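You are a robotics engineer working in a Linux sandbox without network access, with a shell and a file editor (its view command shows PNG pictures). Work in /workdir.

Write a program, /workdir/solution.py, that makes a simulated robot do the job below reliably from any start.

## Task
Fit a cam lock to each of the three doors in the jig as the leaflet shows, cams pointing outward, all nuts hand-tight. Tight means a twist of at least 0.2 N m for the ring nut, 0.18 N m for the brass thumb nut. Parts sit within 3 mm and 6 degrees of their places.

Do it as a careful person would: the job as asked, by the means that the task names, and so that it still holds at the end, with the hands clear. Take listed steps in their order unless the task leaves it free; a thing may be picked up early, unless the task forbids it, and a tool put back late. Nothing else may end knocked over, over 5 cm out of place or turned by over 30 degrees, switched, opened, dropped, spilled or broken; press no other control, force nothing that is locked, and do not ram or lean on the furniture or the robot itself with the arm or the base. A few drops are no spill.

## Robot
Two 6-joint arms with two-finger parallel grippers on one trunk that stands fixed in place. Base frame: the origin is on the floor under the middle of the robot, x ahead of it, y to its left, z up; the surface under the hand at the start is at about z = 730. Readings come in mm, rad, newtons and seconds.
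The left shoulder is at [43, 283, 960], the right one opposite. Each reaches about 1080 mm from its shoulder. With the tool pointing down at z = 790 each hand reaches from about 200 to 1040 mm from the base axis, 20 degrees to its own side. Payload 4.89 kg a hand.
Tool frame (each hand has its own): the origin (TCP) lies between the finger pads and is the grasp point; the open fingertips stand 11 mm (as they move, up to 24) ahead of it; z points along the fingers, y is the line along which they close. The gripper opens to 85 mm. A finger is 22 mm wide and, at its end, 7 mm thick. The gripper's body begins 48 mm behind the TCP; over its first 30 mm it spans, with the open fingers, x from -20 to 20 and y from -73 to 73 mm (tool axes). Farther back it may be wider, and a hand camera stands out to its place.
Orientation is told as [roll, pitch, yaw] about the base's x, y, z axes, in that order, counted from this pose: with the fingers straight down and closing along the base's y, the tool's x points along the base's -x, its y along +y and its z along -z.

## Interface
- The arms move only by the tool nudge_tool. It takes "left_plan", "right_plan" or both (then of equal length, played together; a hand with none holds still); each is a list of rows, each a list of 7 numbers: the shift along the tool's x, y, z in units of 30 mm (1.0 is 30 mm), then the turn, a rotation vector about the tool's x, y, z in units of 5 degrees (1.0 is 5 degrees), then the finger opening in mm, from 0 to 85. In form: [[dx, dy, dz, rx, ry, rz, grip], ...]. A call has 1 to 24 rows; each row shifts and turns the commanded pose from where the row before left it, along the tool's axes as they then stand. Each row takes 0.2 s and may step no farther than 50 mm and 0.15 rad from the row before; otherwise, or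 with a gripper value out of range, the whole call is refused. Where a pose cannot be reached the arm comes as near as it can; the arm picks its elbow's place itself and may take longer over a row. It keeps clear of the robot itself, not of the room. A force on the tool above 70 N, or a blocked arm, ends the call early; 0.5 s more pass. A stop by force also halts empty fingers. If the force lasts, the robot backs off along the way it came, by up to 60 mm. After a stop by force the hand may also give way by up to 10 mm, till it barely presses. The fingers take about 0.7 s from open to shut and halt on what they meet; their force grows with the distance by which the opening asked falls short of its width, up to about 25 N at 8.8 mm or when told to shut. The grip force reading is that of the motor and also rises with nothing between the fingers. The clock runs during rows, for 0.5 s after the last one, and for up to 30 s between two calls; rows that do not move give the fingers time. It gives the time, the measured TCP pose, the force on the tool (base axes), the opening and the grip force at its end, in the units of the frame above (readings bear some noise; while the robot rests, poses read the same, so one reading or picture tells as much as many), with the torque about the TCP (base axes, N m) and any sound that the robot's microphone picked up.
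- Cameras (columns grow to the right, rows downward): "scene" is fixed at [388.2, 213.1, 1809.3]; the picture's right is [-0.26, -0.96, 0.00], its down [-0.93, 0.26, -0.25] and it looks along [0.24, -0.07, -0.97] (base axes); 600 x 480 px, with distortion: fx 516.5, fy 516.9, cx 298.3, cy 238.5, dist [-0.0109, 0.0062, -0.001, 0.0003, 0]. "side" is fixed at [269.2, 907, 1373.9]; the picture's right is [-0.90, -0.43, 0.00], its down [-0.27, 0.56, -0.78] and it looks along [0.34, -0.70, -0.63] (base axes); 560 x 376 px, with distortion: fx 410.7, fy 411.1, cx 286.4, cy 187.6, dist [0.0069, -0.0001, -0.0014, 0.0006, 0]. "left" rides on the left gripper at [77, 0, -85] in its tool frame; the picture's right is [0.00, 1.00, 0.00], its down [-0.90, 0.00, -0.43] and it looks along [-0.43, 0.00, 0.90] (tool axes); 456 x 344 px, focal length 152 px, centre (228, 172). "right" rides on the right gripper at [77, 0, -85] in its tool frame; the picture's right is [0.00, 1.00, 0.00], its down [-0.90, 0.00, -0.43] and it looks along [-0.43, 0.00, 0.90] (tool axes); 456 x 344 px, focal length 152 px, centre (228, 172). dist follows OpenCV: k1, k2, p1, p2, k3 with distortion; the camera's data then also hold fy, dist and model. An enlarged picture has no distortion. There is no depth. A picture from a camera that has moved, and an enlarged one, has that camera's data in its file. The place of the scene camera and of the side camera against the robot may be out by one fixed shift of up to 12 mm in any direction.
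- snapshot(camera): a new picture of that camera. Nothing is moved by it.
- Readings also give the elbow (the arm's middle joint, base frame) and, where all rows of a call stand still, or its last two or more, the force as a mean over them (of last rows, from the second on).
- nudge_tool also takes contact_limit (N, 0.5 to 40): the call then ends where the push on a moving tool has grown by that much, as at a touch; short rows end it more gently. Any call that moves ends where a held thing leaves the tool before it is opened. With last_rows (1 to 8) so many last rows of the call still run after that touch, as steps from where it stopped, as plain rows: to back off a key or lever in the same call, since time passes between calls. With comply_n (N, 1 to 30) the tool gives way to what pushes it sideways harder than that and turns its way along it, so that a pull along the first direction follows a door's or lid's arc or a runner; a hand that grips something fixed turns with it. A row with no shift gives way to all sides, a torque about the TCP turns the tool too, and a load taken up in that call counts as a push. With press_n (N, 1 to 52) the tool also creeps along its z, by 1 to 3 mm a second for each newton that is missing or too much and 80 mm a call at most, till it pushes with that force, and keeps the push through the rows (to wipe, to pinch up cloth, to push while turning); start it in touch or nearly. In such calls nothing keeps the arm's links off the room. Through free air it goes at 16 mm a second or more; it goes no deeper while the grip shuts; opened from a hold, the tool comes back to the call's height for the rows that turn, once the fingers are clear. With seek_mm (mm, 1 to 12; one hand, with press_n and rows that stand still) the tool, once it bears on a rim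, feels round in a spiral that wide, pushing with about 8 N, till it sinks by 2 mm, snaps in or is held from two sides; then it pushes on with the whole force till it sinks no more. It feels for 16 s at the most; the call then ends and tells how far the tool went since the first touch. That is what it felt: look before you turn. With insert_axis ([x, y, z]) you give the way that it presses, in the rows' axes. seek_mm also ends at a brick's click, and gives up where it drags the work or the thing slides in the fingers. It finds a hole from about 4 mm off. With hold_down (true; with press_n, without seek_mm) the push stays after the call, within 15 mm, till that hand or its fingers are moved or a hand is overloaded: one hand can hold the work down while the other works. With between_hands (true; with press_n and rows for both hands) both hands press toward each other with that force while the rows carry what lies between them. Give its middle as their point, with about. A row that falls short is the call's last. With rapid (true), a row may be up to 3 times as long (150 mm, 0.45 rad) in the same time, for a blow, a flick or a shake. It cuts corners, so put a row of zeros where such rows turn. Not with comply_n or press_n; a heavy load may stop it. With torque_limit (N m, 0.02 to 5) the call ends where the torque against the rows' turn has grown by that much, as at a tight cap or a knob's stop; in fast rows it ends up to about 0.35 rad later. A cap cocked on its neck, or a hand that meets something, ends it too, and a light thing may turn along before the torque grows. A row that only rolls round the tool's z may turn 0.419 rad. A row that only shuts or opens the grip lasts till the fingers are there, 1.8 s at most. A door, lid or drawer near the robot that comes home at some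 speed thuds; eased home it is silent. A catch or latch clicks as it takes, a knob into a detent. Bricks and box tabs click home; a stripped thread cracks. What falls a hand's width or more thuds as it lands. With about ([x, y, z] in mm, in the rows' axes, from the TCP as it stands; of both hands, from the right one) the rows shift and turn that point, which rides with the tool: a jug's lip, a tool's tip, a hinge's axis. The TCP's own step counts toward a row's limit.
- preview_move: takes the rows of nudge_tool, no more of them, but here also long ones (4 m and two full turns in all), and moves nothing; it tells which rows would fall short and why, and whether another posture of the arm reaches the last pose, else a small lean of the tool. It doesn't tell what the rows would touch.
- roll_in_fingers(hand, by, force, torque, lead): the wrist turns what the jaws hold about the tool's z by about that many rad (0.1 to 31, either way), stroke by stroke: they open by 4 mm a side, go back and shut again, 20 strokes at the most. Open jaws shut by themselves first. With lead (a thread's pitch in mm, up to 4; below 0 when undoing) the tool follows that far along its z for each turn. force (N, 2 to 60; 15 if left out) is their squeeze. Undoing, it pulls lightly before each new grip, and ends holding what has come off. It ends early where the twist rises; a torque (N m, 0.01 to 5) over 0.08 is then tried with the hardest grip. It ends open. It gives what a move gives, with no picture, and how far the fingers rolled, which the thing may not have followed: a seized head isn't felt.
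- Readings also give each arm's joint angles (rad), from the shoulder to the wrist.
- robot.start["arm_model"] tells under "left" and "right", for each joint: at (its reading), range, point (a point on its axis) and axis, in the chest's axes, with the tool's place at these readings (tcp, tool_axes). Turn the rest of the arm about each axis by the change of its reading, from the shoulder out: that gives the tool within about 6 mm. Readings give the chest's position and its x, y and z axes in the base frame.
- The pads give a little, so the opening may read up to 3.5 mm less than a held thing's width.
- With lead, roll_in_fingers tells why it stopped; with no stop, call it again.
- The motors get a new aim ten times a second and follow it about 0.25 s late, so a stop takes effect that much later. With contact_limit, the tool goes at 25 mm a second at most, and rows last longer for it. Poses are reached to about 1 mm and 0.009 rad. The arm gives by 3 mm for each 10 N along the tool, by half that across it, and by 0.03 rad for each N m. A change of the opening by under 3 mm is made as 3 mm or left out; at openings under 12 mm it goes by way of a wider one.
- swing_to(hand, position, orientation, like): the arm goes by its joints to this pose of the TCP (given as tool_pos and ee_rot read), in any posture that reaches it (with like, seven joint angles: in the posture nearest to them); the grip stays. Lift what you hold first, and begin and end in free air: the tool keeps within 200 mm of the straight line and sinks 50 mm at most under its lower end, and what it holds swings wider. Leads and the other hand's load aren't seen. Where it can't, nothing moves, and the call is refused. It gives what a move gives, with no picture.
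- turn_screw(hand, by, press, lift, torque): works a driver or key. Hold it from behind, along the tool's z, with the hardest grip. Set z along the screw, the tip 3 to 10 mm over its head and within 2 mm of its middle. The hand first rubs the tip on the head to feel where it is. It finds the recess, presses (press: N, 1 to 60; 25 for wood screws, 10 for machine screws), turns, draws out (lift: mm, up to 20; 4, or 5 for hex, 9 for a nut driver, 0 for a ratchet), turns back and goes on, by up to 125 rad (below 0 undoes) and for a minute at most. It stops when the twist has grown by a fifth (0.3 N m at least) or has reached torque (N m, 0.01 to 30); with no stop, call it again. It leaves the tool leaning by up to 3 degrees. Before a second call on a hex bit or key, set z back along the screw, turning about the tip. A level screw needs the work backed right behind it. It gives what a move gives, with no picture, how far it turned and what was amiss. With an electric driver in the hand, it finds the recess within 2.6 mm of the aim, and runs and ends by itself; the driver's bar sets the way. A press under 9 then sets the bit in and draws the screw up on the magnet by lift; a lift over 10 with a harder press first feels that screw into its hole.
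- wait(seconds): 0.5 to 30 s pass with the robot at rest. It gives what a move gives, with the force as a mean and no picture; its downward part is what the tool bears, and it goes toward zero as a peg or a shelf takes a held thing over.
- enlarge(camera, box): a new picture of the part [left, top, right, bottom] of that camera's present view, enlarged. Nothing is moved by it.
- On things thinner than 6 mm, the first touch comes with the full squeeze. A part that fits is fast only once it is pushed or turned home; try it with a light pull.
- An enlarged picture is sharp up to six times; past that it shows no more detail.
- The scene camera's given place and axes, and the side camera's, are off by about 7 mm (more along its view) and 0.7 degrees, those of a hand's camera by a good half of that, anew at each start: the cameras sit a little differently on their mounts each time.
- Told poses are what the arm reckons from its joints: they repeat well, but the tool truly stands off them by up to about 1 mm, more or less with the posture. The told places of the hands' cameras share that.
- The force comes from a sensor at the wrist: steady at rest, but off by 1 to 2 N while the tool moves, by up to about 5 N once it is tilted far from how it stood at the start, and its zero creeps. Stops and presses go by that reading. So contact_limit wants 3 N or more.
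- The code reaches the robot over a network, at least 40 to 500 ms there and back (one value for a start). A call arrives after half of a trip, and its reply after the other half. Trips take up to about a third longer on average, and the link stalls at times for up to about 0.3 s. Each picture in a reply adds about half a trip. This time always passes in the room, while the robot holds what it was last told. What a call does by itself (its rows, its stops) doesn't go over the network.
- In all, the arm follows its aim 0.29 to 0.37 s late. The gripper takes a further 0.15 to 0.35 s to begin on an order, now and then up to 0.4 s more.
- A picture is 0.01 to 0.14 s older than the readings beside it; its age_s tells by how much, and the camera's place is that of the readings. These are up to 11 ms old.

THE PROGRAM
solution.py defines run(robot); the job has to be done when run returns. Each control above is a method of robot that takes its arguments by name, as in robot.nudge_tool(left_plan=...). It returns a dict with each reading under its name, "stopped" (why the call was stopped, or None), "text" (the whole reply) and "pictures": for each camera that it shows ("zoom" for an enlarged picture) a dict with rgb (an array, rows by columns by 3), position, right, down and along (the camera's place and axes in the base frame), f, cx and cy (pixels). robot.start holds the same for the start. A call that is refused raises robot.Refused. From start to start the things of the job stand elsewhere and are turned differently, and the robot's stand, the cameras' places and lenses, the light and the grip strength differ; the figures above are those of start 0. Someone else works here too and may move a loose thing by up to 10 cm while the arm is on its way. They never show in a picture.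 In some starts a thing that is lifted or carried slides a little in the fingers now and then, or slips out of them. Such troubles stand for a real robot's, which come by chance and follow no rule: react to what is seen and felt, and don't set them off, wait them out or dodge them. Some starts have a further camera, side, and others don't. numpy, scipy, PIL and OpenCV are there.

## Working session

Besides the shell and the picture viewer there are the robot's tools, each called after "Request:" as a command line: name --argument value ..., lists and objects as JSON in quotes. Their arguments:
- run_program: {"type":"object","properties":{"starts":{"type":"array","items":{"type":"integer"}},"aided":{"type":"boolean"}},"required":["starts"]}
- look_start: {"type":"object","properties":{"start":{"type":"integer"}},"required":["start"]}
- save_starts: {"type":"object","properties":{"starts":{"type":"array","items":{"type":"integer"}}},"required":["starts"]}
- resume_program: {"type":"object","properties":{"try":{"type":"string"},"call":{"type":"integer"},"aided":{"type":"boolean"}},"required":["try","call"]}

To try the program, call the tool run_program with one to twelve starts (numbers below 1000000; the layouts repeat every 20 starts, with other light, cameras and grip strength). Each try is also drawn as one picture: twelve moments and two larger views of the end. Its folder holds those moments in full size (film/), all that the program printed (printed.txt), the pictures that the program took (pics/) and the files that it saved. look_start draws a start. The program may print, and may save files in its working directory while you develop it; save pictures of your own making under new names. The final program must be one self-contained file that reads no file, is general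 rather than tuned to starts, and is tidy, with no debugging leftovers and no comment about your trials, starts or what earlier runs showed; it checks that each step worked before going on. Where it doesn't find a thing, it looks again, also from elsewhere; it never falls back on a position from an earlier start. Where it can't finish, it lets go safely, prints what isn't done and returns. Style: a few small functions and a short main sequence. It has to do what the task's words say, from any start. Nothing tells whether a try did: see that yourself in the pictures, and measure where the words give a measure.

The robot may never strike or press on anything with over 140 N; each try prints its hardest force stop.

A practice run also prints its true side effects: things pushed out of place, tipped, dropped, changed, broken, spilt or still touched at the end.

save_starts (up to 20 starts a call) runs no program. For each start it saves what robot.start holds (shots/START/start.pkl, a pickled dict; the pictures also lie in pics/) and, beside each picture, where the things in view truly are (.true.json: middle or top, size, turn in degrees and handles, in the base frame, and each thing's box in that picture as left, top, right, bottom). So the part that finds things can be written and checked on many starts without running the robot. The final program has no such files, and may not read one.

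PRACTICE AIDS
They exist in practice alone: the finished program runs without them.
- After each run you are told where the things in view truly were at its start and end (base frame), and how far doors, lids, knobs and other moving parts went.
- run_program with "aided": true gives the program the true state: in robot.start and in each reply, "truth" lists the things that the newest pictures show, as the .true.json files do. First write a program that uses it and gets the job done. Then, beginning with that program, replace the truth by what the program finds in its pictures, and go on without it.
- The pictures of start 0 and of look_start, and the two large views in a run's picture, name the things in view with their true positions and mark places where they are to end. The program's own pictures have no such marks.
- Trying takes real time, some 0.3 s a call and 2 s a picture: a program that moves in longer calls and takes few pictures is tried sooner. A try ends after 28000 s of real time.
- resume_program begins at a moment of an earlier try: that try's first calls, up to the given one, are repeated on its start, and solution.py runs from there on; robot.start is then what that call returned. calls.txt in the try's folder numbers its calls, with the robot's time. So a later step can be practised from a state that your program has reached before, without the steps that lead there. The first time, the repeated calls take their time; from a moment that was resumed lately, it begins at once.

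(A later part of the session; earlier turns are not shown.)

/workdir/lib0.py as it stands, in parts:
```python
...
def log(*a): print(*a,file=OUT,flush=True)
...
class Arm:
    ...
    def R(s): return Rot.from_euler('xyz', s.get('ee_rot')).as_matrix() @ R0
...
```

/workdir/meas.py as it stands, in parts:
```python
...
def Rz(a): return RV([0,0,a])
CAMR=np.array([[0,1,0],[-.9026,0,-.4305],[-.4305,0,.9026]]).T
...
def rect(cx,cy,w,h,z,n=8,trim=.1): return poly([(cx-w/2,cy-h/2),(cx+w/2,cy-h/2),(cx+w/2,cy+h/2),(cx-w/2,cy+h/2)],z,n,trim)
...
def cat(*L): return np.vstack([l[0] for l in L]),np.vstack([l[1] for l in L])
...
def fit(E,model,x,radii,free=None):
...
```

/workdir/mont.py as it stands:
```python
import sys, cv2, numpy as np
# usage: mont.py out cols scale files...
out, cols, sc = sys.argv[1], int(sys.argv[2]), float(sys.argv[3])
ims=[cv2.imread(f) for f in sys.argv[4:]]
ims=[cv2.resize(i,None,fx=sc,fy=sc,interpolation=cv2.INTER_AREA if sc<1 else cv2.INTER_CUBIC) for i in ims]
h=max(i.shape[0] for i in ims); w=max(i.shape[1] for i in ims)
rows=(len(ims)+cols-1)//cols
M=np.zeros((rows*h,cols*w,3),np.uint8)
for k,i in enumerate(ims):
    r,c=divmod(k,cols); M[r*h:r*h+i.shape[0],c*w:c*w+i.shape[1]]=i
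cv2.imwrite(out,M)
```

Request:
run_program --starts '[20,21,23,26]' --aided true

```text
start 20: the program ran to its end; ended at 181 s after 112 calls; force stops 0; side effects: green bench is still touched; picture: runs/009_start20/film.png
truly, at the start (base frame, mm): door jig middle [613.0, 162.0, 742.0], turned 9.0 degrees; lock barrel middle [698.0, 67.0, 738.0], turned -79.0 degrees; red pigeonhole door middle [638.0, 521.0, 752.0], turned -103.0 degrees; lock cam middle [696.0, -18.0, 749.0], turned -90.0 degrees; lock barrel middle [760.0, 2.0, 760.0], turned 132.0 degrees; yellow pigeonhole door middle [618.0, 436.0, 752.0], turned -103.0 degrees; lock cam middle [696.0, -80.0, 749.0], turned -90.0 degrees; lock barrel middle [780.0, -84.0, 760.0], turned 34.0 degrees; blue pigeonhole door middle [657.0, 607.0, 752.0], turned -103.0 degrees; lock cam middle [696.0, -142.0, 749.0], turned -90.0 degrees; ring nut middle [568.0, -92.0, 742.0], turned -70.0 degrees; brass thumb nut middle [572.0, -18.0, 744.0], turned -90.0 degrees; ring nut middle [627.0, -80.0, 742.0], turned -90.0 degrees; brass thumb nut middle [564.0, 30.0, 738.0], turned 11.0 degrees; ring nut middle [627.0, -142.0, 742.0], turned -90.0 degrees; brass thumb nut middle [572.0, -142.0, 744.0], turned -90.0 degrees
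truly, at the end (base frame, mm): door jig middle [613.0, 162.0, 742.0], turned 9.0 degrees; lock barrel middle [698.0, 67.0, 738.0], turned -79.0 degrees; red pigeonhole door middle [638.0, 521.0, 752.0], turned -103.0 degrees; lock cam middle [696.0, -18.0, 749.0], turned -90.0 degrees; lock barrel middle [760.0, 2.0, 760.0], turned 132.0 degrees; yellow pigeonhole door middle [618.0, 436.0, 752.0], turned -103.0 degrees; lock cam middle [696.0, -80.0, 749.0], turned -90.0 degrees; lock barrel middle [780.0, -84.0, 760.0], turned 34.0 degrees; blue pigeonhole door middle [657.0, 607.0, 752.0], turned -103.0 degrees; lock cam middle [696.0, -142.0, 749.0], turned -90.0 degrees; ring nut middle [568.0, -92.0, 742.0], turned -70.0 degrees; brass thumb nut middle [572.0, -18.0, 744.0], turned -90.0 degrees; ring nut middle [627.0, -80.0, 742.0], turned -90.0 degrees; brass thumb nut middle [564.0, 30.0, 738.0], turned 11.0 degrees; ring nut middle [627.0, -142.0, 742.0], turned -90.0 degrees; brass thumb nut middle [572.0, -142.0, 744.0], turned -90.0 degrees

start 21: the program ran to its end; ended at 164 s after 112 calls; force stops 0; side effects: none; picture: runs/009_start21/film.png
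truly, at the start (base frame, mm): door jig middle [629.0, 195.0, 742.0], turned -178.0 degrees; lock barrel middle [757.0, -68.0, 760.0], turned -90.0 degrees; red pigeonhole door middle [646.0, 497.0, 752.0], turned -94.0 degrees; lock cam middle [696.0, -68.0, 749.0], turned -90.0 degrees; lock barrel middle [745.0, -122.0, 760.0], turned 95.0 degrees; yellow pigeonhole door middle [641.0, 409.0, 752.0], turned -94.0 degrees; lock cam middle [696.0, -130.0, 749.0], turned -90.0 degrees; lock barrel middle [817.0, -250.0, 739.0], turned -132.0 degrees; blue pigeonhole door middle [652.0, 585.0, 752.0], turned -94.0 degrees; lock cam middle [696.0, -192.0, 749.0], turned -90.0 degrees; ring nut middle [647.0, -24.0, 740.0], turned 6.0 degrees; brass thumb nut middle [704.0, -21.0, 738.0], turned -32.0 degrees; ring nut middle [627.0, -130.0, 742.0], turned -90.0 degrees; brass thumb nut middle [563.0, -154.0, 744.0], turned 88.0 degrees; ring nut middle [617.0, -234.0, 741.0], turned -58.0 degrees; brass thumb nut middle [534.0, -204.0, 740.0], turned 79.0 degrees
truly, at the end (base frame, mm): door jig middle [629.0, 195.0, 742.0], turned -178.0 degrees; lock barrel middle [757.0, -68.0, 760.0], turned -90.0 degrees; red pigeonhole door middle [646.0, 497.0, 752.0], turned -94.0 degrees; lock cam middle [696.0, -68.0, 749.0], turned -90.0 degrees; lock barrel middle [745.0, -122.0, 760.0], turned 95.0 degrees; yellow pigeonhole door middle [641.0, 409.0, 752.0], turned -94.0 degrees; lock cam middle [696.0, -130.0, 749.0], turned -90.0 degrees; lock barrel middle [817.0, -250.0, 739.0], turned -132.0 degrees; blue pigeonhole door middle [652.0, 585.0, 752.0], turned -94.0 degrees; lock cam middle [696.0, -192.0, 749.0], turned -90.0 degrees; ring nut middle [647.0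, -24.0, 740.0], turned 6.0 degrees; brass thumb nut middle [704.0, -21.0, 738.0], turned -32.0 degrees; ring nut middle [627.0, -130.0, 742.0], turned -90.0 degrees; brass thumb nut middle [563.0, -154.0, 744.0], turned 88.0 degrees; ring nut middle [617.0, -234.0, 741.0], turned -58.0 degrees; brass thumb nut middle [534.0, -204.0, 740.0], turned 79.0 degrees

start 23: the program ran to its end; ended at 214 s after 112 calls; force stops 0; side effects: none; picture: runs/009_start23/film.png
truly, at the start (base frame, mm): door jig middle [667.0, 160.0, 742.0], turned -90.0 degrees; lock barrel middle [745.0, -66.0, 760.0], turned -89.0 degrees; red pigeonhole door middle [652.0, 494.0, 752.0], turned -98.0 degrees; lock cam middle [684.0, -67.0, 749.0], turned -89.0 degrees; lock barrel middle [662.0, -1.0, 751.0], turned 85.0 degrees; yellow pigeonhole door middle [640.0, 407.0, 752.0], turned -98.0 degrees; lock cam middle [685.0, -129.0, 749.0], turned -89.0 degrees; lock barrel middle [574.0, -265.0, 739.0], turned -176.0 degrees; blue pigeonhole door middle [665.0, 581.0, 752.0], turned -98.0 degrees; lock cam middle [687.0, -191.0, 749.0], turned -89.0 degrees; ring nut middle [615.0, -69.0, 742.0], turned -89.0 degrees; brass thumb nut middle [560.0, -70.0, 744.0], turned -89.0 degrees; ring nut middle [616.0, -131.0, 742.0], turned -89.0 degrees; brass thumb nut middle [561.0, -132.0, 744.0], turned -89.0 degrees; ring nut middle [767.0, -232.0, 740.0], turned -80.0 degrees; brass thumb nut middle [705.0, -237.0, 738.0], turned 120.0 degrees
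truly, at the end (base frame, mm): door jig middle [667.0, 160.0, 742.0], turned -90.0 degrees; lock barrel middle [745.0, -66.0, 760.0], turned -89.0 degrees; red pigeonhole door middle [652.0, 494.0, 752.0], turned -98.0 degrees; lock cam middle [684.0, -67.0, 749.0], turned -89.0 degrees; lock barrel middle [662.0, -1.0, 751.0], turned 85.0 degrees; yellow pigeonhole door middle [640.0, 407.0, 752.0], turned -98.0 degrees; lock cam middle [685.0, -129.0, 749.0], turned -89.0 degrees; lock barrel middle [574.0, -265.0, 739.0], turned -176.0 degrees; blue pigeonhole door middle [665.0, 581.0, 752.0], turned -98.0 degrees; lock cam middle [687.0, -191.0, 749.0], turned -89.0 degrees; ring nut middle [615.0, -69.0, 742.0], turned -89.0 degrees; brass thumb nut middle [560.0, -70.0, 744.0], turned -89.0 degrees; ring nut middle [616.0, -131.0, 742.0], turned -89.0 degrees; brass thumb nut middle [561.0, -132.0, 744.0], turned -89.0 degrees; ring nut middle [767.0, -232.0, 740.0], turned -80.0 degrees; brass thumb nut middle [705.0, -237.0, 738.0], turned 120.0 degrees

start 26: the program ran to its end; ended at 148 s after 112 calls; force stops 0; side effects: none; picture: runs/009_start26/film.png
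truly, at the start (base frame, mm): door jig middle [565.0, 201.0, 742.0], turned 166.0 degrees; lock barrel middle [508.0, -62.0, 760.0], turned 113.0 degrees; red pigeonhole door middle [622.0, 498.0, 752.0], turned -81.0 degrees; lock cam middle [646.0, -68.0, 749.0], turned -90.0 degrees; lock barrel middle [528.0, 13.0, 739.0], turned 176.0 degrees; yellow pigeonhole door middle [636.0, 411.0, 752.0], turned -81.0 degrees; lock cam middle [646.0, -130.0, 749.0], turned -90.0 degrees; lock barrel middle [768.0, -178.0, 738.0], turned -5.0 degrees; blue pigeonhole door middle [607.0, 584.0, 752.0], turned -81.0 degrees; lock cam middle [646.0, -192.0, 749.0], turned -90.0 degrees; ring nut middle [577.0, -68.0, 742.0], turned -90.0 degrees; brass thumb nut middle [504.0, -14.0, 736.0], turned 52.0 degrees; ring nut middle [577.0, -130.0, 742.0], turned -90.0 degrees; brass thumb nut middle [520.0, -116.0, 744.0], turned 84.0 degrees; ring nut middle [675.0, -228.0, 742.0], turned -89.0 degrees; brass thumb nut middle [582.0, -236.0, 741.0], turned -103.0 degrees
truly, at the end (base frame, mm): door jig middle [565.0, 201.0, 742.0], turned 166.0 degrees; lock barrel middle [508.0, -62.0, 760.0], turned 113.0 degrees; red pigeonhole door middle [622.0, 498.0, 752.0], turned -81.0 degrees; lock cam middle [646.0, -68.0, 749.0], turned -90.0 degrees; lock barrel middle [528.0, 13.0, 739.0], turned 176.0 degrees; yellow pigeonhole door middle [636.0, 411.0, 752.0], turned -81.0 degrees; lock cam middle [646.0, -130.0, 749.0], turned -90.0 degrees; lock barrel middle [768.0, -178.0, 738.0], turned -5.0 degrees; blue pigeonhole door middle [607.0, 584.0, 752.0], turned -81.0 degrees; lock cam middle [646.0, -192.0, 749.0], turned -90.0 degrees; ring nut middle [577.0,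 -68.0, 742.0], turned -90.0 degrees; brass thumb nut middle [504.0, -14.0, 736.0], turned 52.0 degrees; ring nut middle [577.0, -130.0, 742.0], turned -90.0 degrees; brass thumb nut middle [520.0, -116.0, 744.0], turned 84.0 degrees; ring nut middle [675.0, -228.0, 742.0], turned -89.0 degrees; brass thumb nut middle [582.0, -236.0, 741.0], turned -103.0 degrees
```

```bash
cd /workdir; ls -l --time-style=full-iso runs/*_start2?/log.pkl; df -h . | tail -1
```

```text
-rw-r--r-- 1 agent agent 26047916 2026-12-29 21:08:13.039904182 +0000 runs/009_start20/log.pkl
-rw-r--r-- 1 agent agent 26047916 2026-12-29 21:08:02.815903809 +0000 runs/009_start21/log.pkl
-rw-r--r-- 1 agent agent 26047916 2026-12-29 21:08:28.323904741 +0000 runs/009_start23/log.pkl
-rw-r--r-- 1 agent agent 26047916 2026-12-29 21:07:53.547903470 +0000 runs/009_start26/log.pkl
/dev/vda        252G  1.7G   80G   3% /
```

View /workdir/runs/009_start20/film.png

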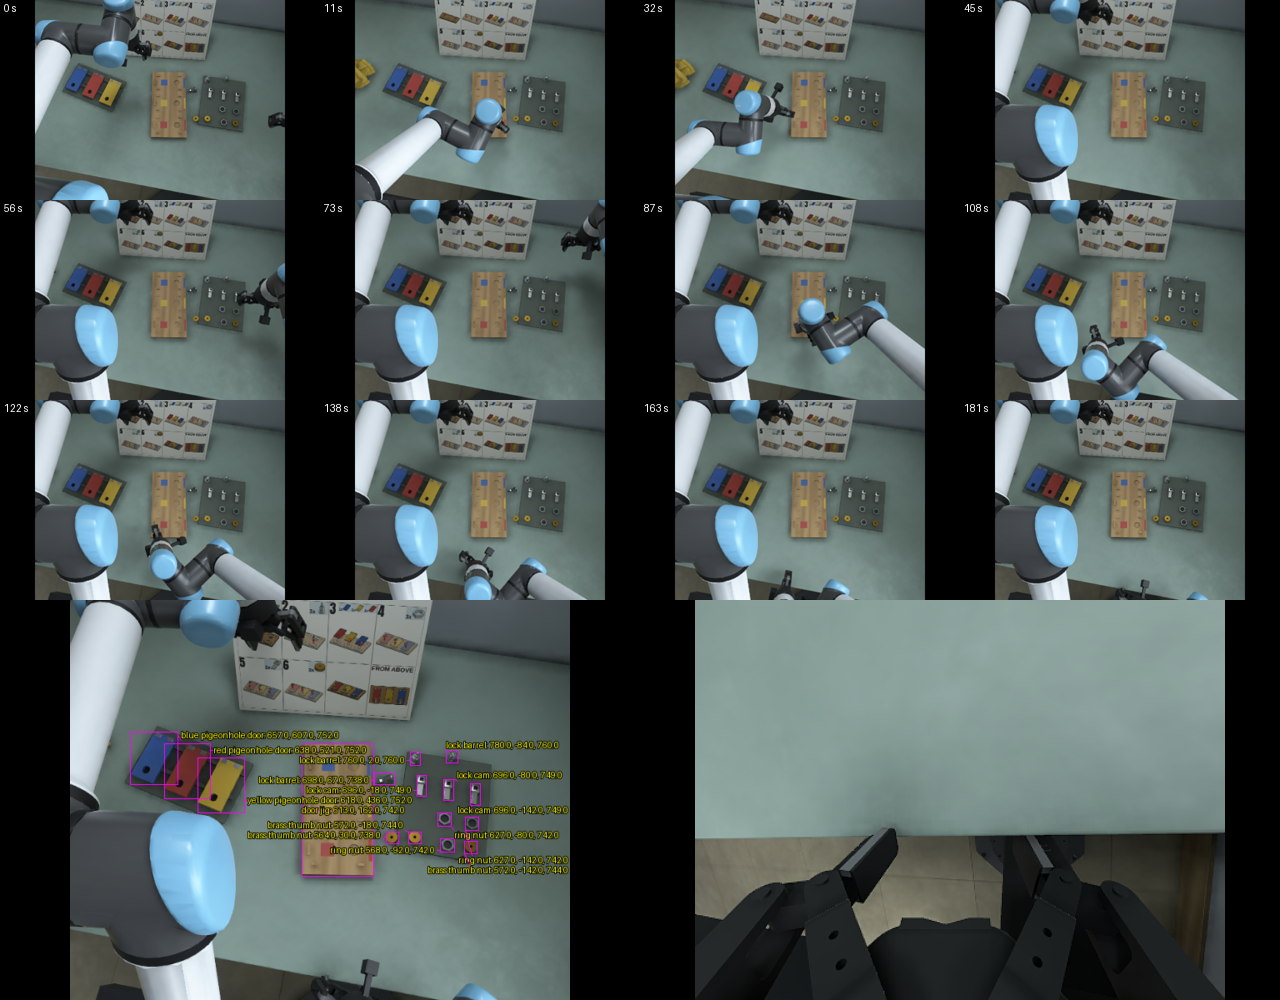

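```bash
cd /workdir; cut -c1-75 runs/009_start20/out.txt;  cut -c1-75 runs/009_start23/out.txt | tail -6; awk '{d=$2-p; p=$2; if (d>4.5) printf "%s:%.1f ",$1,d}' runs/009_start20/calls.txt; echo;  awk '{d=$2-p; p=$2; if (d>4.5) printf "%s:%.1f ",$1,d}' runs/009_start23/calls.txt
```

```text
calib 8.3 [565.  100.6 900. ] [ 0.002  0.437 -0.562] F [-0.5 -0.3  0.5] T [
calib 11.2 [521.1 128.5 827.4] [ 0.004 -0.173 -0.564] F [ 0.3 -0.3 -0.5] T 
calib 14.9 [529.  141.1 835.2] [ 0.    -0.004  0.658] F [-0.1 -0.3 -0.3] T 
calib 18.6 [505.4 166.8 828.2] [0.002 0.264 1.881] F [ 0.2 -0.2 -0.7] T [0.
calib 21.5 [509.  150.3 830.5] [0.098 0.178 2.833] F [ 0.   0.  -0.8] T [-0
calib 25.2 [523.8 181.3 821.5] [-0.145  0.407  1.557] F [ 0.5 -0.4 -1.3] T 
calib 80.8 [523.2 175.3 898.4] [-0.003  0.433  0.876] F [0.6 0.2 0.5] T [ 0
calib 83.7 [490.8 135.8 826.3] [-0.004 -0.18   0.881] F [ 0.5 -0.1 -0.3] T 
calib 87.4 [479.5 144.8 833.4] [-0.002 -0.002  2.098] F [ 0.7 -0.1 -0.6] T 
calib 91.1 [450.7 124.3 826.5] [-0.005  0.262 -2.962] F [ 1.3 -1.6 -0.9] T 
calib 93.2 [459.9 125.6 827.4] [ 0.065  0.23  -2.452] F [-0.3 -1.3 -0.7] T 
calib 96.9 [441.5 155.3 819.6] [-0.213  0.393  2.531] F [ 0.7 -1.2 -1.1] T 
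calib 92.0 [668.   90.4 898.4] [-0.002  0.424  0.674] F [ 0.8 -0.1  0. ] T 
calib 95.5 [628.3  57.5 825.5] [-0.005 -0.185  0.672] F [ 0.4 -0.3  0.9] T 
calib 99.6 [619.   69.  833.1] [-0.012  0.002  1.894] F [ 0.  -0.2  0. ] T 
calib 103.8 [586.8  55.5 825.8] [-0.002  0.276  3.112] F [-0.1 -0.5  0.3] T
calib 106.3 [596.8  54.3 827.4] [ 0.061  0.241 -2.66 ] F [ 0.4 -0.7  0. ] T
calib 110.5 [584.7  86.9 819. ] [-0.222  0.395  2.32 ] F [ 0.3 -0.7  1. ] T
52:4.8 
```

```bash
cd /workdir
cat > m5.py <<'E'
from meas import *
import meas,copy
LG=pickle.load(open('runs/006_start11/log.pkl','rb'))
E=[e for e in LG if e['tag'] in('jig','jigc')]
d=np.array([np.r_[e['R'].T@(e['pic']['position']-e['p']),Rot.from_matrix((e['R']@CAMR).T@np.array([e['pic'][k] for k in('right','down','along')]).T).as_rotvec()/D] for e in LG]); print(d.mean(0),d.std(0))
for f in ('009_start21','009_start26'):
  L2=pickle.load(open(f'runs/{f}/log.pkl','rb'))[1:]
  for side in('left','right'):
    d=np.array([np.r_[e['R'].T@(e['pic']['position']-e['p']),Rot.from_matrix((e['R']@CAMR).T@np.array([e['pic'][k] for k in('right','down','along')]).T).as_rotvec()/D] for e in L2 if e['side']==side]); print(d.mean(0),d.std(0))
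x0=np.load('tmp/jig11.npy')[:10]
def model(x,e):
    L=[]
    for k in (-1,0,1): L+=[rect(k*100,22,30,30,0),rect(k*100,-72,50,8,0,5,.25)]
    P,T=cat(*L); R=Rz(x[9]*D)
    return x[:6],P@R.T+x[6:9],T@R.T,True
print(fit(E,model,x0,[4,3]))
for e in E:
    e['pic']['position']=e['p']+e['R']@[76.6,0,-84.4]; M=e['R']@CAMR
    for i,k in enumerate(('right','down','along')): e['pic'][k]=M[:,i]
print(fit(E,model,x0,[4,3]))
E
python3 m5.py; python3 mont.py tmp/a.png 4 1 $(ls runs/009_start26/pics/0{0[1-9],[1-9]?}_{left,right,zoom}.png 2>/dev/null | sort | sed -n '1,4p;9p;12,19p;21,22p;25p')
```

```text
[ 76.887  -0.233 -84.784   0.005  -0.029  -0.011] [0.326 0.339 0.19  0.068 0.053 0.036]
[ 76.912  -0.002 -84.98    0.      0.052  -0.017] [0.501 0.308 0.131 0.094 0.058 0.037]
[ 76.753   0.147 -84.413  -0.016  -0.008  -0.03 ] [0.417 0.352 0.193 0.083 0.081 0.045]
[ 76.956   0.077 -84.883   0.017   0.005   0.003] [0.384 0.178 0.2   0.04  0.037 0.037]
[ 76.748   0.066 -84.448   0.026  -0.002   0.018] [0.365 0.259 0.2   0.049 0.037 0.039]
median res per view [0.227 0.24  0.165 0.195 0.201 0.192 0.237 0.237 0.255 0.53  0.286 0.25  0.305 0.243 0.39  0.32  0.208 0.172]
[ -3.852  -0.378  -0.044   0.057   0.14   -0.026 642.63  153.233 750.431 -86.187]
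median res per view [0.175 0.191 0.237 0.222 0.328 0.22  0.204 0.242 0.234 0.321 0.317 0.391 0.218 0.497 0.239 0.296 0.18  0.166]
[ -3.548  -0.549  -0.272   0.065   0.172   0.028 642.933 153.844 750.299 -86.237]
```

View /workdir/tmp/a.png

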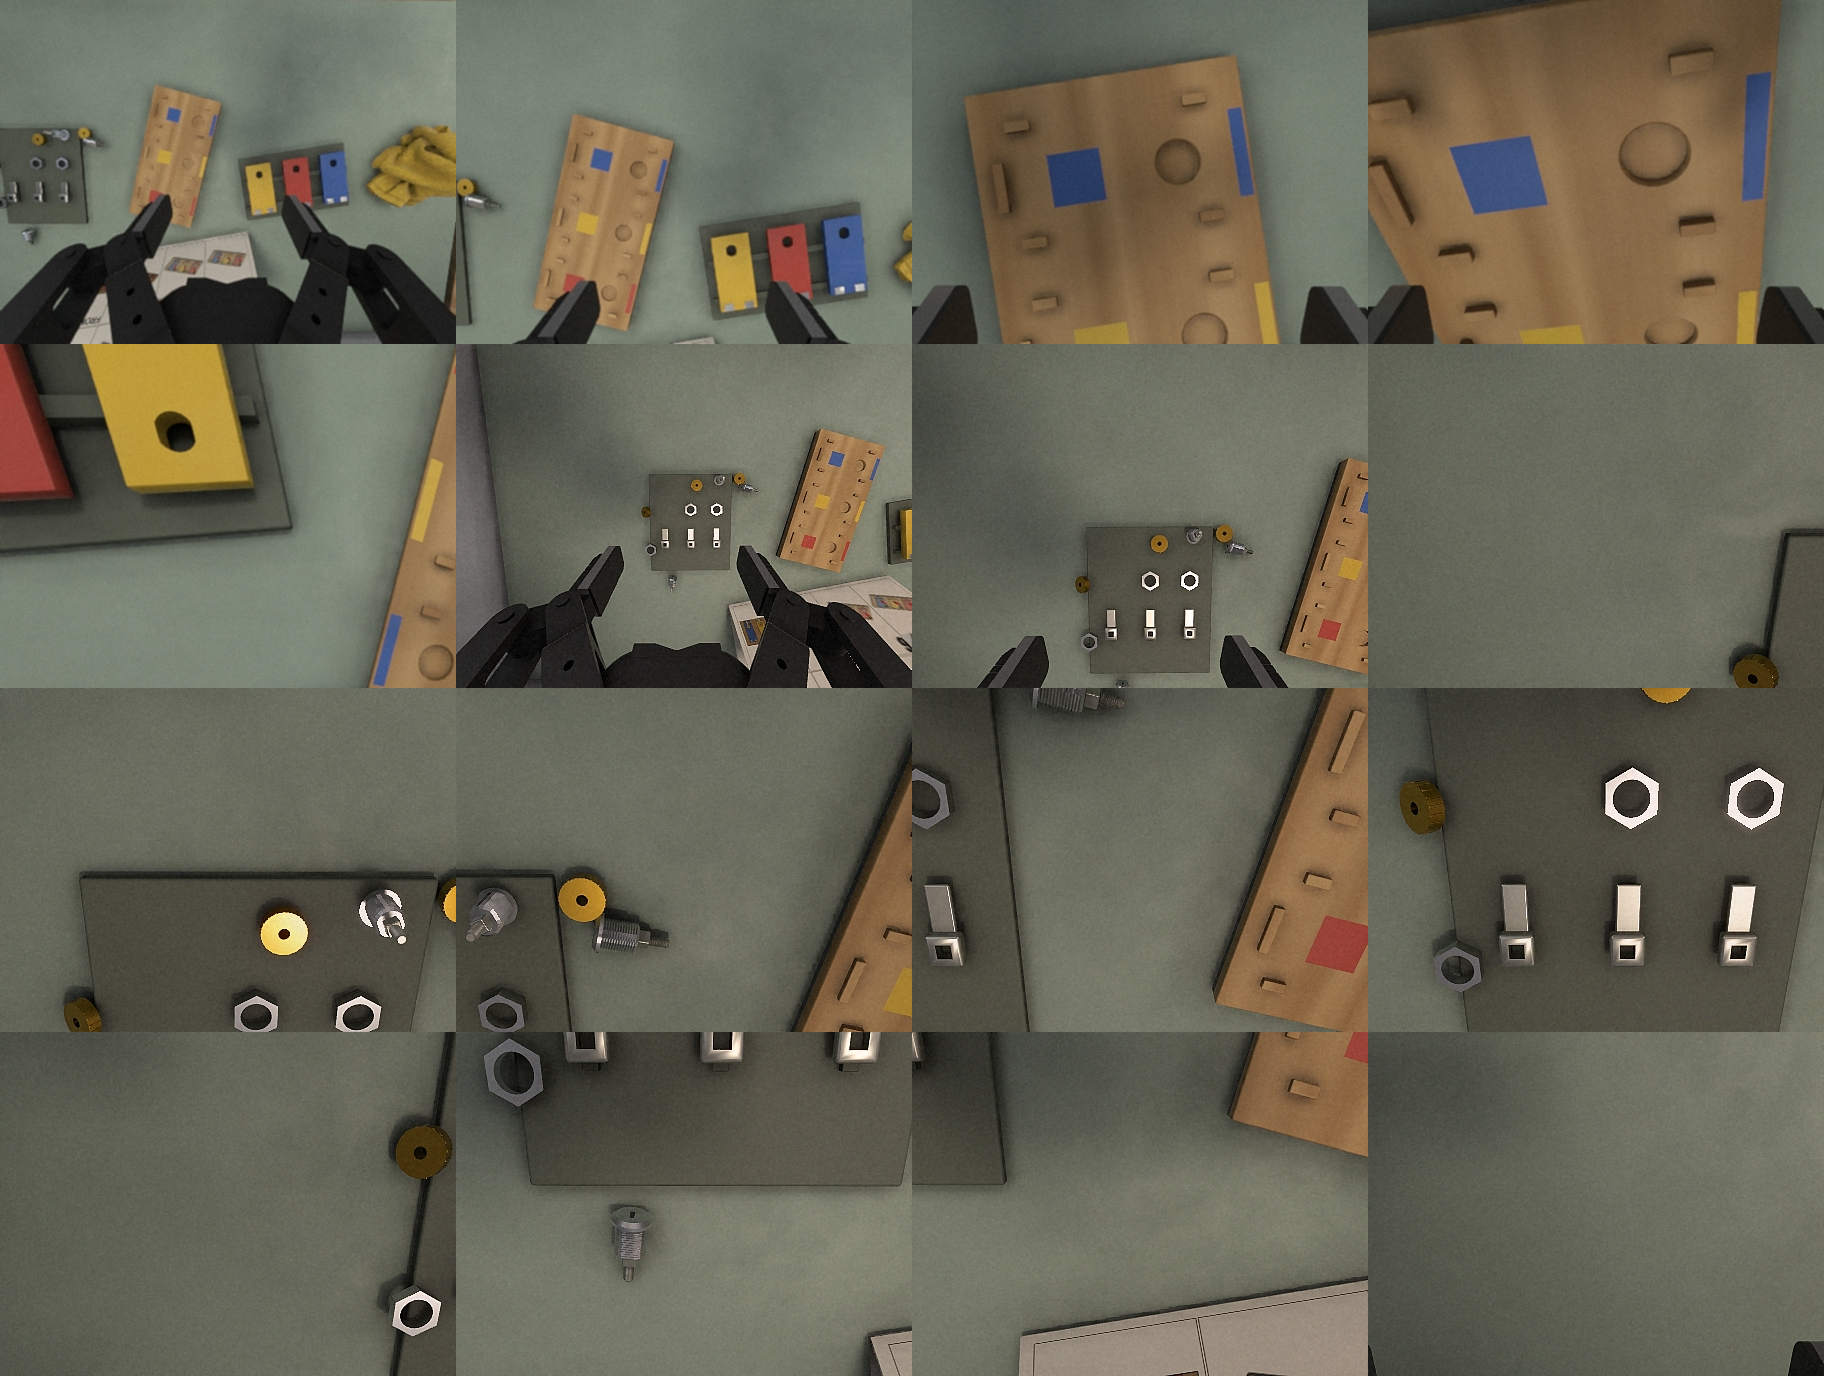

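```bash
cd /workdir && ls -la && cat lib0.py && cat exp.py
```

```text
total 84
drwxr-xr-x  7 agent agent 4096 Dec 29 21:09 .
drwxr-xr-x 22 root  root  4096 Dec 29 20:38 ..
-rw-r--r--  1 agent agent 1836 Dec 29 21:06 exp.py
-rw-r--r--  1 agent agent 3070 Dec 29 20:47 lib0.py
-rw-r--r--  1 agent agent  755 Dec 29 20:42 listt.py
-rw-r--r--  1 agent agent 1371 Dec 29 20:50 m1.py
-rw-r--r--  1 agent agent 1642 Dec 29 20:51 m2.py
-rw-r--r--  1 agent agent 2047 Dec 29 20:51 m3.py
-rw-r--r--  1 agent agent  907 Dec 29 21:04 m4.py
-rw-r--r--  1 agent agent 1113 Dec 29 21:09 m5.py
-rw-r--r--  1 agent agent 3573 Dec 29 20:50 meas.py
-rw-r--r--  1 agent agent  530 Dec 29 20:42 mont.py
drwxr-xr-x  2 agent agent 4096 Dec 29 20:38 pics
-rw-r--r--  1 agent agent  806 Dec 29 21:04 reach.py
drwxr-xr-x 13 agent agent 4096 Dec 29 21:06 runs
drwxr-xr-x 22 agent agent 4096 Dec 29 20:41 shots
-rw-r--r--  1 agent agent 4906 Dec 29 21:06 solution.py
drwxr-xr-x  3 agent agent 4096 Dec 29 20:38 start0
drwxr-xr-x  2 agent agent 4096 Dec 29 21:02 tmp
import numpy as np, cv2, pickle, time
from scipy.spatial.transform import Rotation as Rot
np.set_printoptions(precision=3,suppress=True,linewidth=200)
R0 = np.diag([-1., 1., -1.])
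def Rz(a): return Rot.from_rotvec([0,0,a]).as_matrix()
def Ry(a): return Rot.from_rotvec([0,a,0]).as_matrix()
def down(yaw, tilt=0.): return Rz(yaw) @ R0 @ Ry(tilt)
D=np.pi/180
LOG=[]
OUT=open('out.txt','w')
def log(*a): print(*a,file=OUT,flush=True)
CAMP=np.array([76.6,0,-84.4]); CAMR=np.array([[0,1,0],[-.9026,0,-.4305],[-.4305,0,.9026]]).T
class Arm:
    def __init__(s, robot, side):
        s.robot, s.side, s.r, s.grip = robot, side, robot.start, 85.
        s.sync()
    def sync(s): s.ap,s.aR=s.p,s.R
    def get(s,k): return np.array(s.r[f'{s.side}_{k}'])
    @property
    def p(s): return s.get('tool_pos')
    @property
    def R(s): return Rot.from_euler('xyz', s.get('ee_rot')).as_matrix() @ R0
    def rows(s, rows, **kw):
        s.r = s.robot.nudge_tool(**{s.side+'_plan':[[float(x) for x in r] for r in rows]}, **kw)
        s.grip = rows[-1][6]
        for r in rows:
            s.ap=s.ap+s.aR@np.array(r[:3])*30; s.aR=s.aR@Rot.from_rotvec(np.array(r[3:6])*5*D).as_matrix()
        if s.r['stopped'] or set(kw)-{'contact_limit','torque_limit'}: s.sync()
        return s.r
    def move(s, p=None, R=None, grip=None, step=40., rest=0, turn=0.14, **kw):
        p=s.ap if p is None else np.array(p,float); R = s.aR if R is None else R; grip = s.grip if grip is None else grip
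        while True:
            p0,Ra=s.ap,s.aR
            w=Rot.from_matrix(Ra.T@R).as_rotvec()
            n=int(max(1,np.ceil(np.linalg.norm(p-p0)/step),np.ceil(np.linalg.norm(w)/turn)))
            rows=[[*((Ra@Rot.from_rotvec(w*i/n).as_matrix()).T@(p-p0)/n/30),*(w/n/(5*D)),grip] for i in range(n)]+[[0]*6+[grip]]*rest
            s.rows(rows[:24],**kw)
            if len(rows)<=24 or s.r['stopped']: return s.r
    def show(s,tag='',full=False):
        log(tag, s.r['clock'], s.p, s.get('ee_rot'), 'F',s.get('wrist_force'),'T',s.get('ft_torque'),'w',s.get('gripper_width'),s.get('grasp_force'), s.r['stopped'])
        if full: log('    ',[l for l in s.r['text'].split('\n') if not l.startswith(('left','right','chest','clock'))])
    def zoom(s,P,half,tag=''):
        Rc=s.R@CAMR
        q=Rc.T@(np.array(P)-s.p-s.R@CAMP); u=q[:2]/q[2]*152.5+[228,172]
        h=min(227,max(38,half/q[2]*152.5)); hh=np.array([h,h*.754]); u=np.clip(u,hh,np.array([456,344])-hh)
        box=[int(x) for x in (*(u-hh),*(u+hh))]
        r=s.robot.enlarge(camera=s.side,box=box); 
        LOG.append(dict(tag=tag,side=s.side,pic=r['pictures']['zoom'],p=s.p,R=s.R,w=s.get('gripper_width'),P=np.array(P),truth=r.get('truth')))
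        return r['pictures']['zoom']
    def view(s,P,yaw,tilt,dist,half,tag='',up=0.):
        R=down(yaw,tilt); d=R@CAMR@np.array([0,-np.sin(up),np.cos(up)])
        s.move(np.array(P)-d*dist-R@CAMP,R,rest=3)
        return s.zoom(P,half,tag)
def things(robot,name): return [t for t in robot.start['truth'] if name in t['name']]
def dump(): pickle.dump(LOG,open('log.pkl','wb'))
def wide(A,tag,box=None):
    r=A.robot.snapshot(camera=A.side) if box is None else A.robot.enlarge(camera=A.side,box=box)
    LOG.append(dict(tag=tag,side=A.side,pic=list(r['pictures'].values())[0],p=A.p,R=A.R,w=A.get('gripper_width'),P=None,truth=r.get('truth')))
def run(robot):
    L,R=Arm(robot,'left'),Arm(robot,'right')
    T={(t['name'],tuple(t['centre'])):t for t in robot.start['truth']}
    LOG.append(dict(tag='truth',truth=list(T.values())))
    R.move([350,-450,1000],down(0))
    L.move([600,330,1010],down(0,20*D),rest=3); wide(L,'wide'); wide(L,'wide',[78,10,378,236])
    j=things(robot,'jig')[0]; J=np.array([*j['centre'][:2],750]); Rj=Rz(j['yaw']*D)
    def calib(A,sy):
        S=min([J+Rj@[x,-15,0] for x in(-100,0,100)],key=lambda p:np.hypot(p[0]-60,p[1]-sy))
        az=np.arctan2(S[1]-sy,S[0]-60)
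        for yaw,tilt,dist in ((0,25,260),(0,-10,170),(70,0,180),(140,15,180),(-70,0,180),(-140,15,180)):
            A.view(S,az+yaw*D,tilt*D,dist,dist*.5,'calib',up=0.1); A.show('calib')
        A.move(A.ap+[0,0,40],down(az))
    calib(L,420)
    for t in things(robot,'pigeon'):
        P=np.array([*t['centre'][:2],756])
        for yaw in (0,):
            L.view(P,(t['yaw']+90+yaw)*D,10*D,190,100,'door',up=0.1)
    L.move([350,480,1000],down(0))
    R.move([600,-150,1010],down(0,20*D),rest=3); wide(R,'wide'); wide(R,'wide',[78,10,378,236])
    for i,x in enumerate((480,610,740,870)):
        for y in (-340,-150,40)[::1 if i%2==0 else -1]:
            R.view([x,y,742],0,0,290,125,'survey',up=0.15)
    calib(R,-420)
    for t in sorted(T.values(),key=lambda t:t['centre'][1]):
        if 'door' in t['name']: continue
        P=np.array(t['centre'])+np.random.default_rng(int(t['centre'][0])).normal(0,2,3)
        for yaw in (-25,45):
            R.view(P,yaw*D,0,185,36,'close '+t['name'])
    dump()
```

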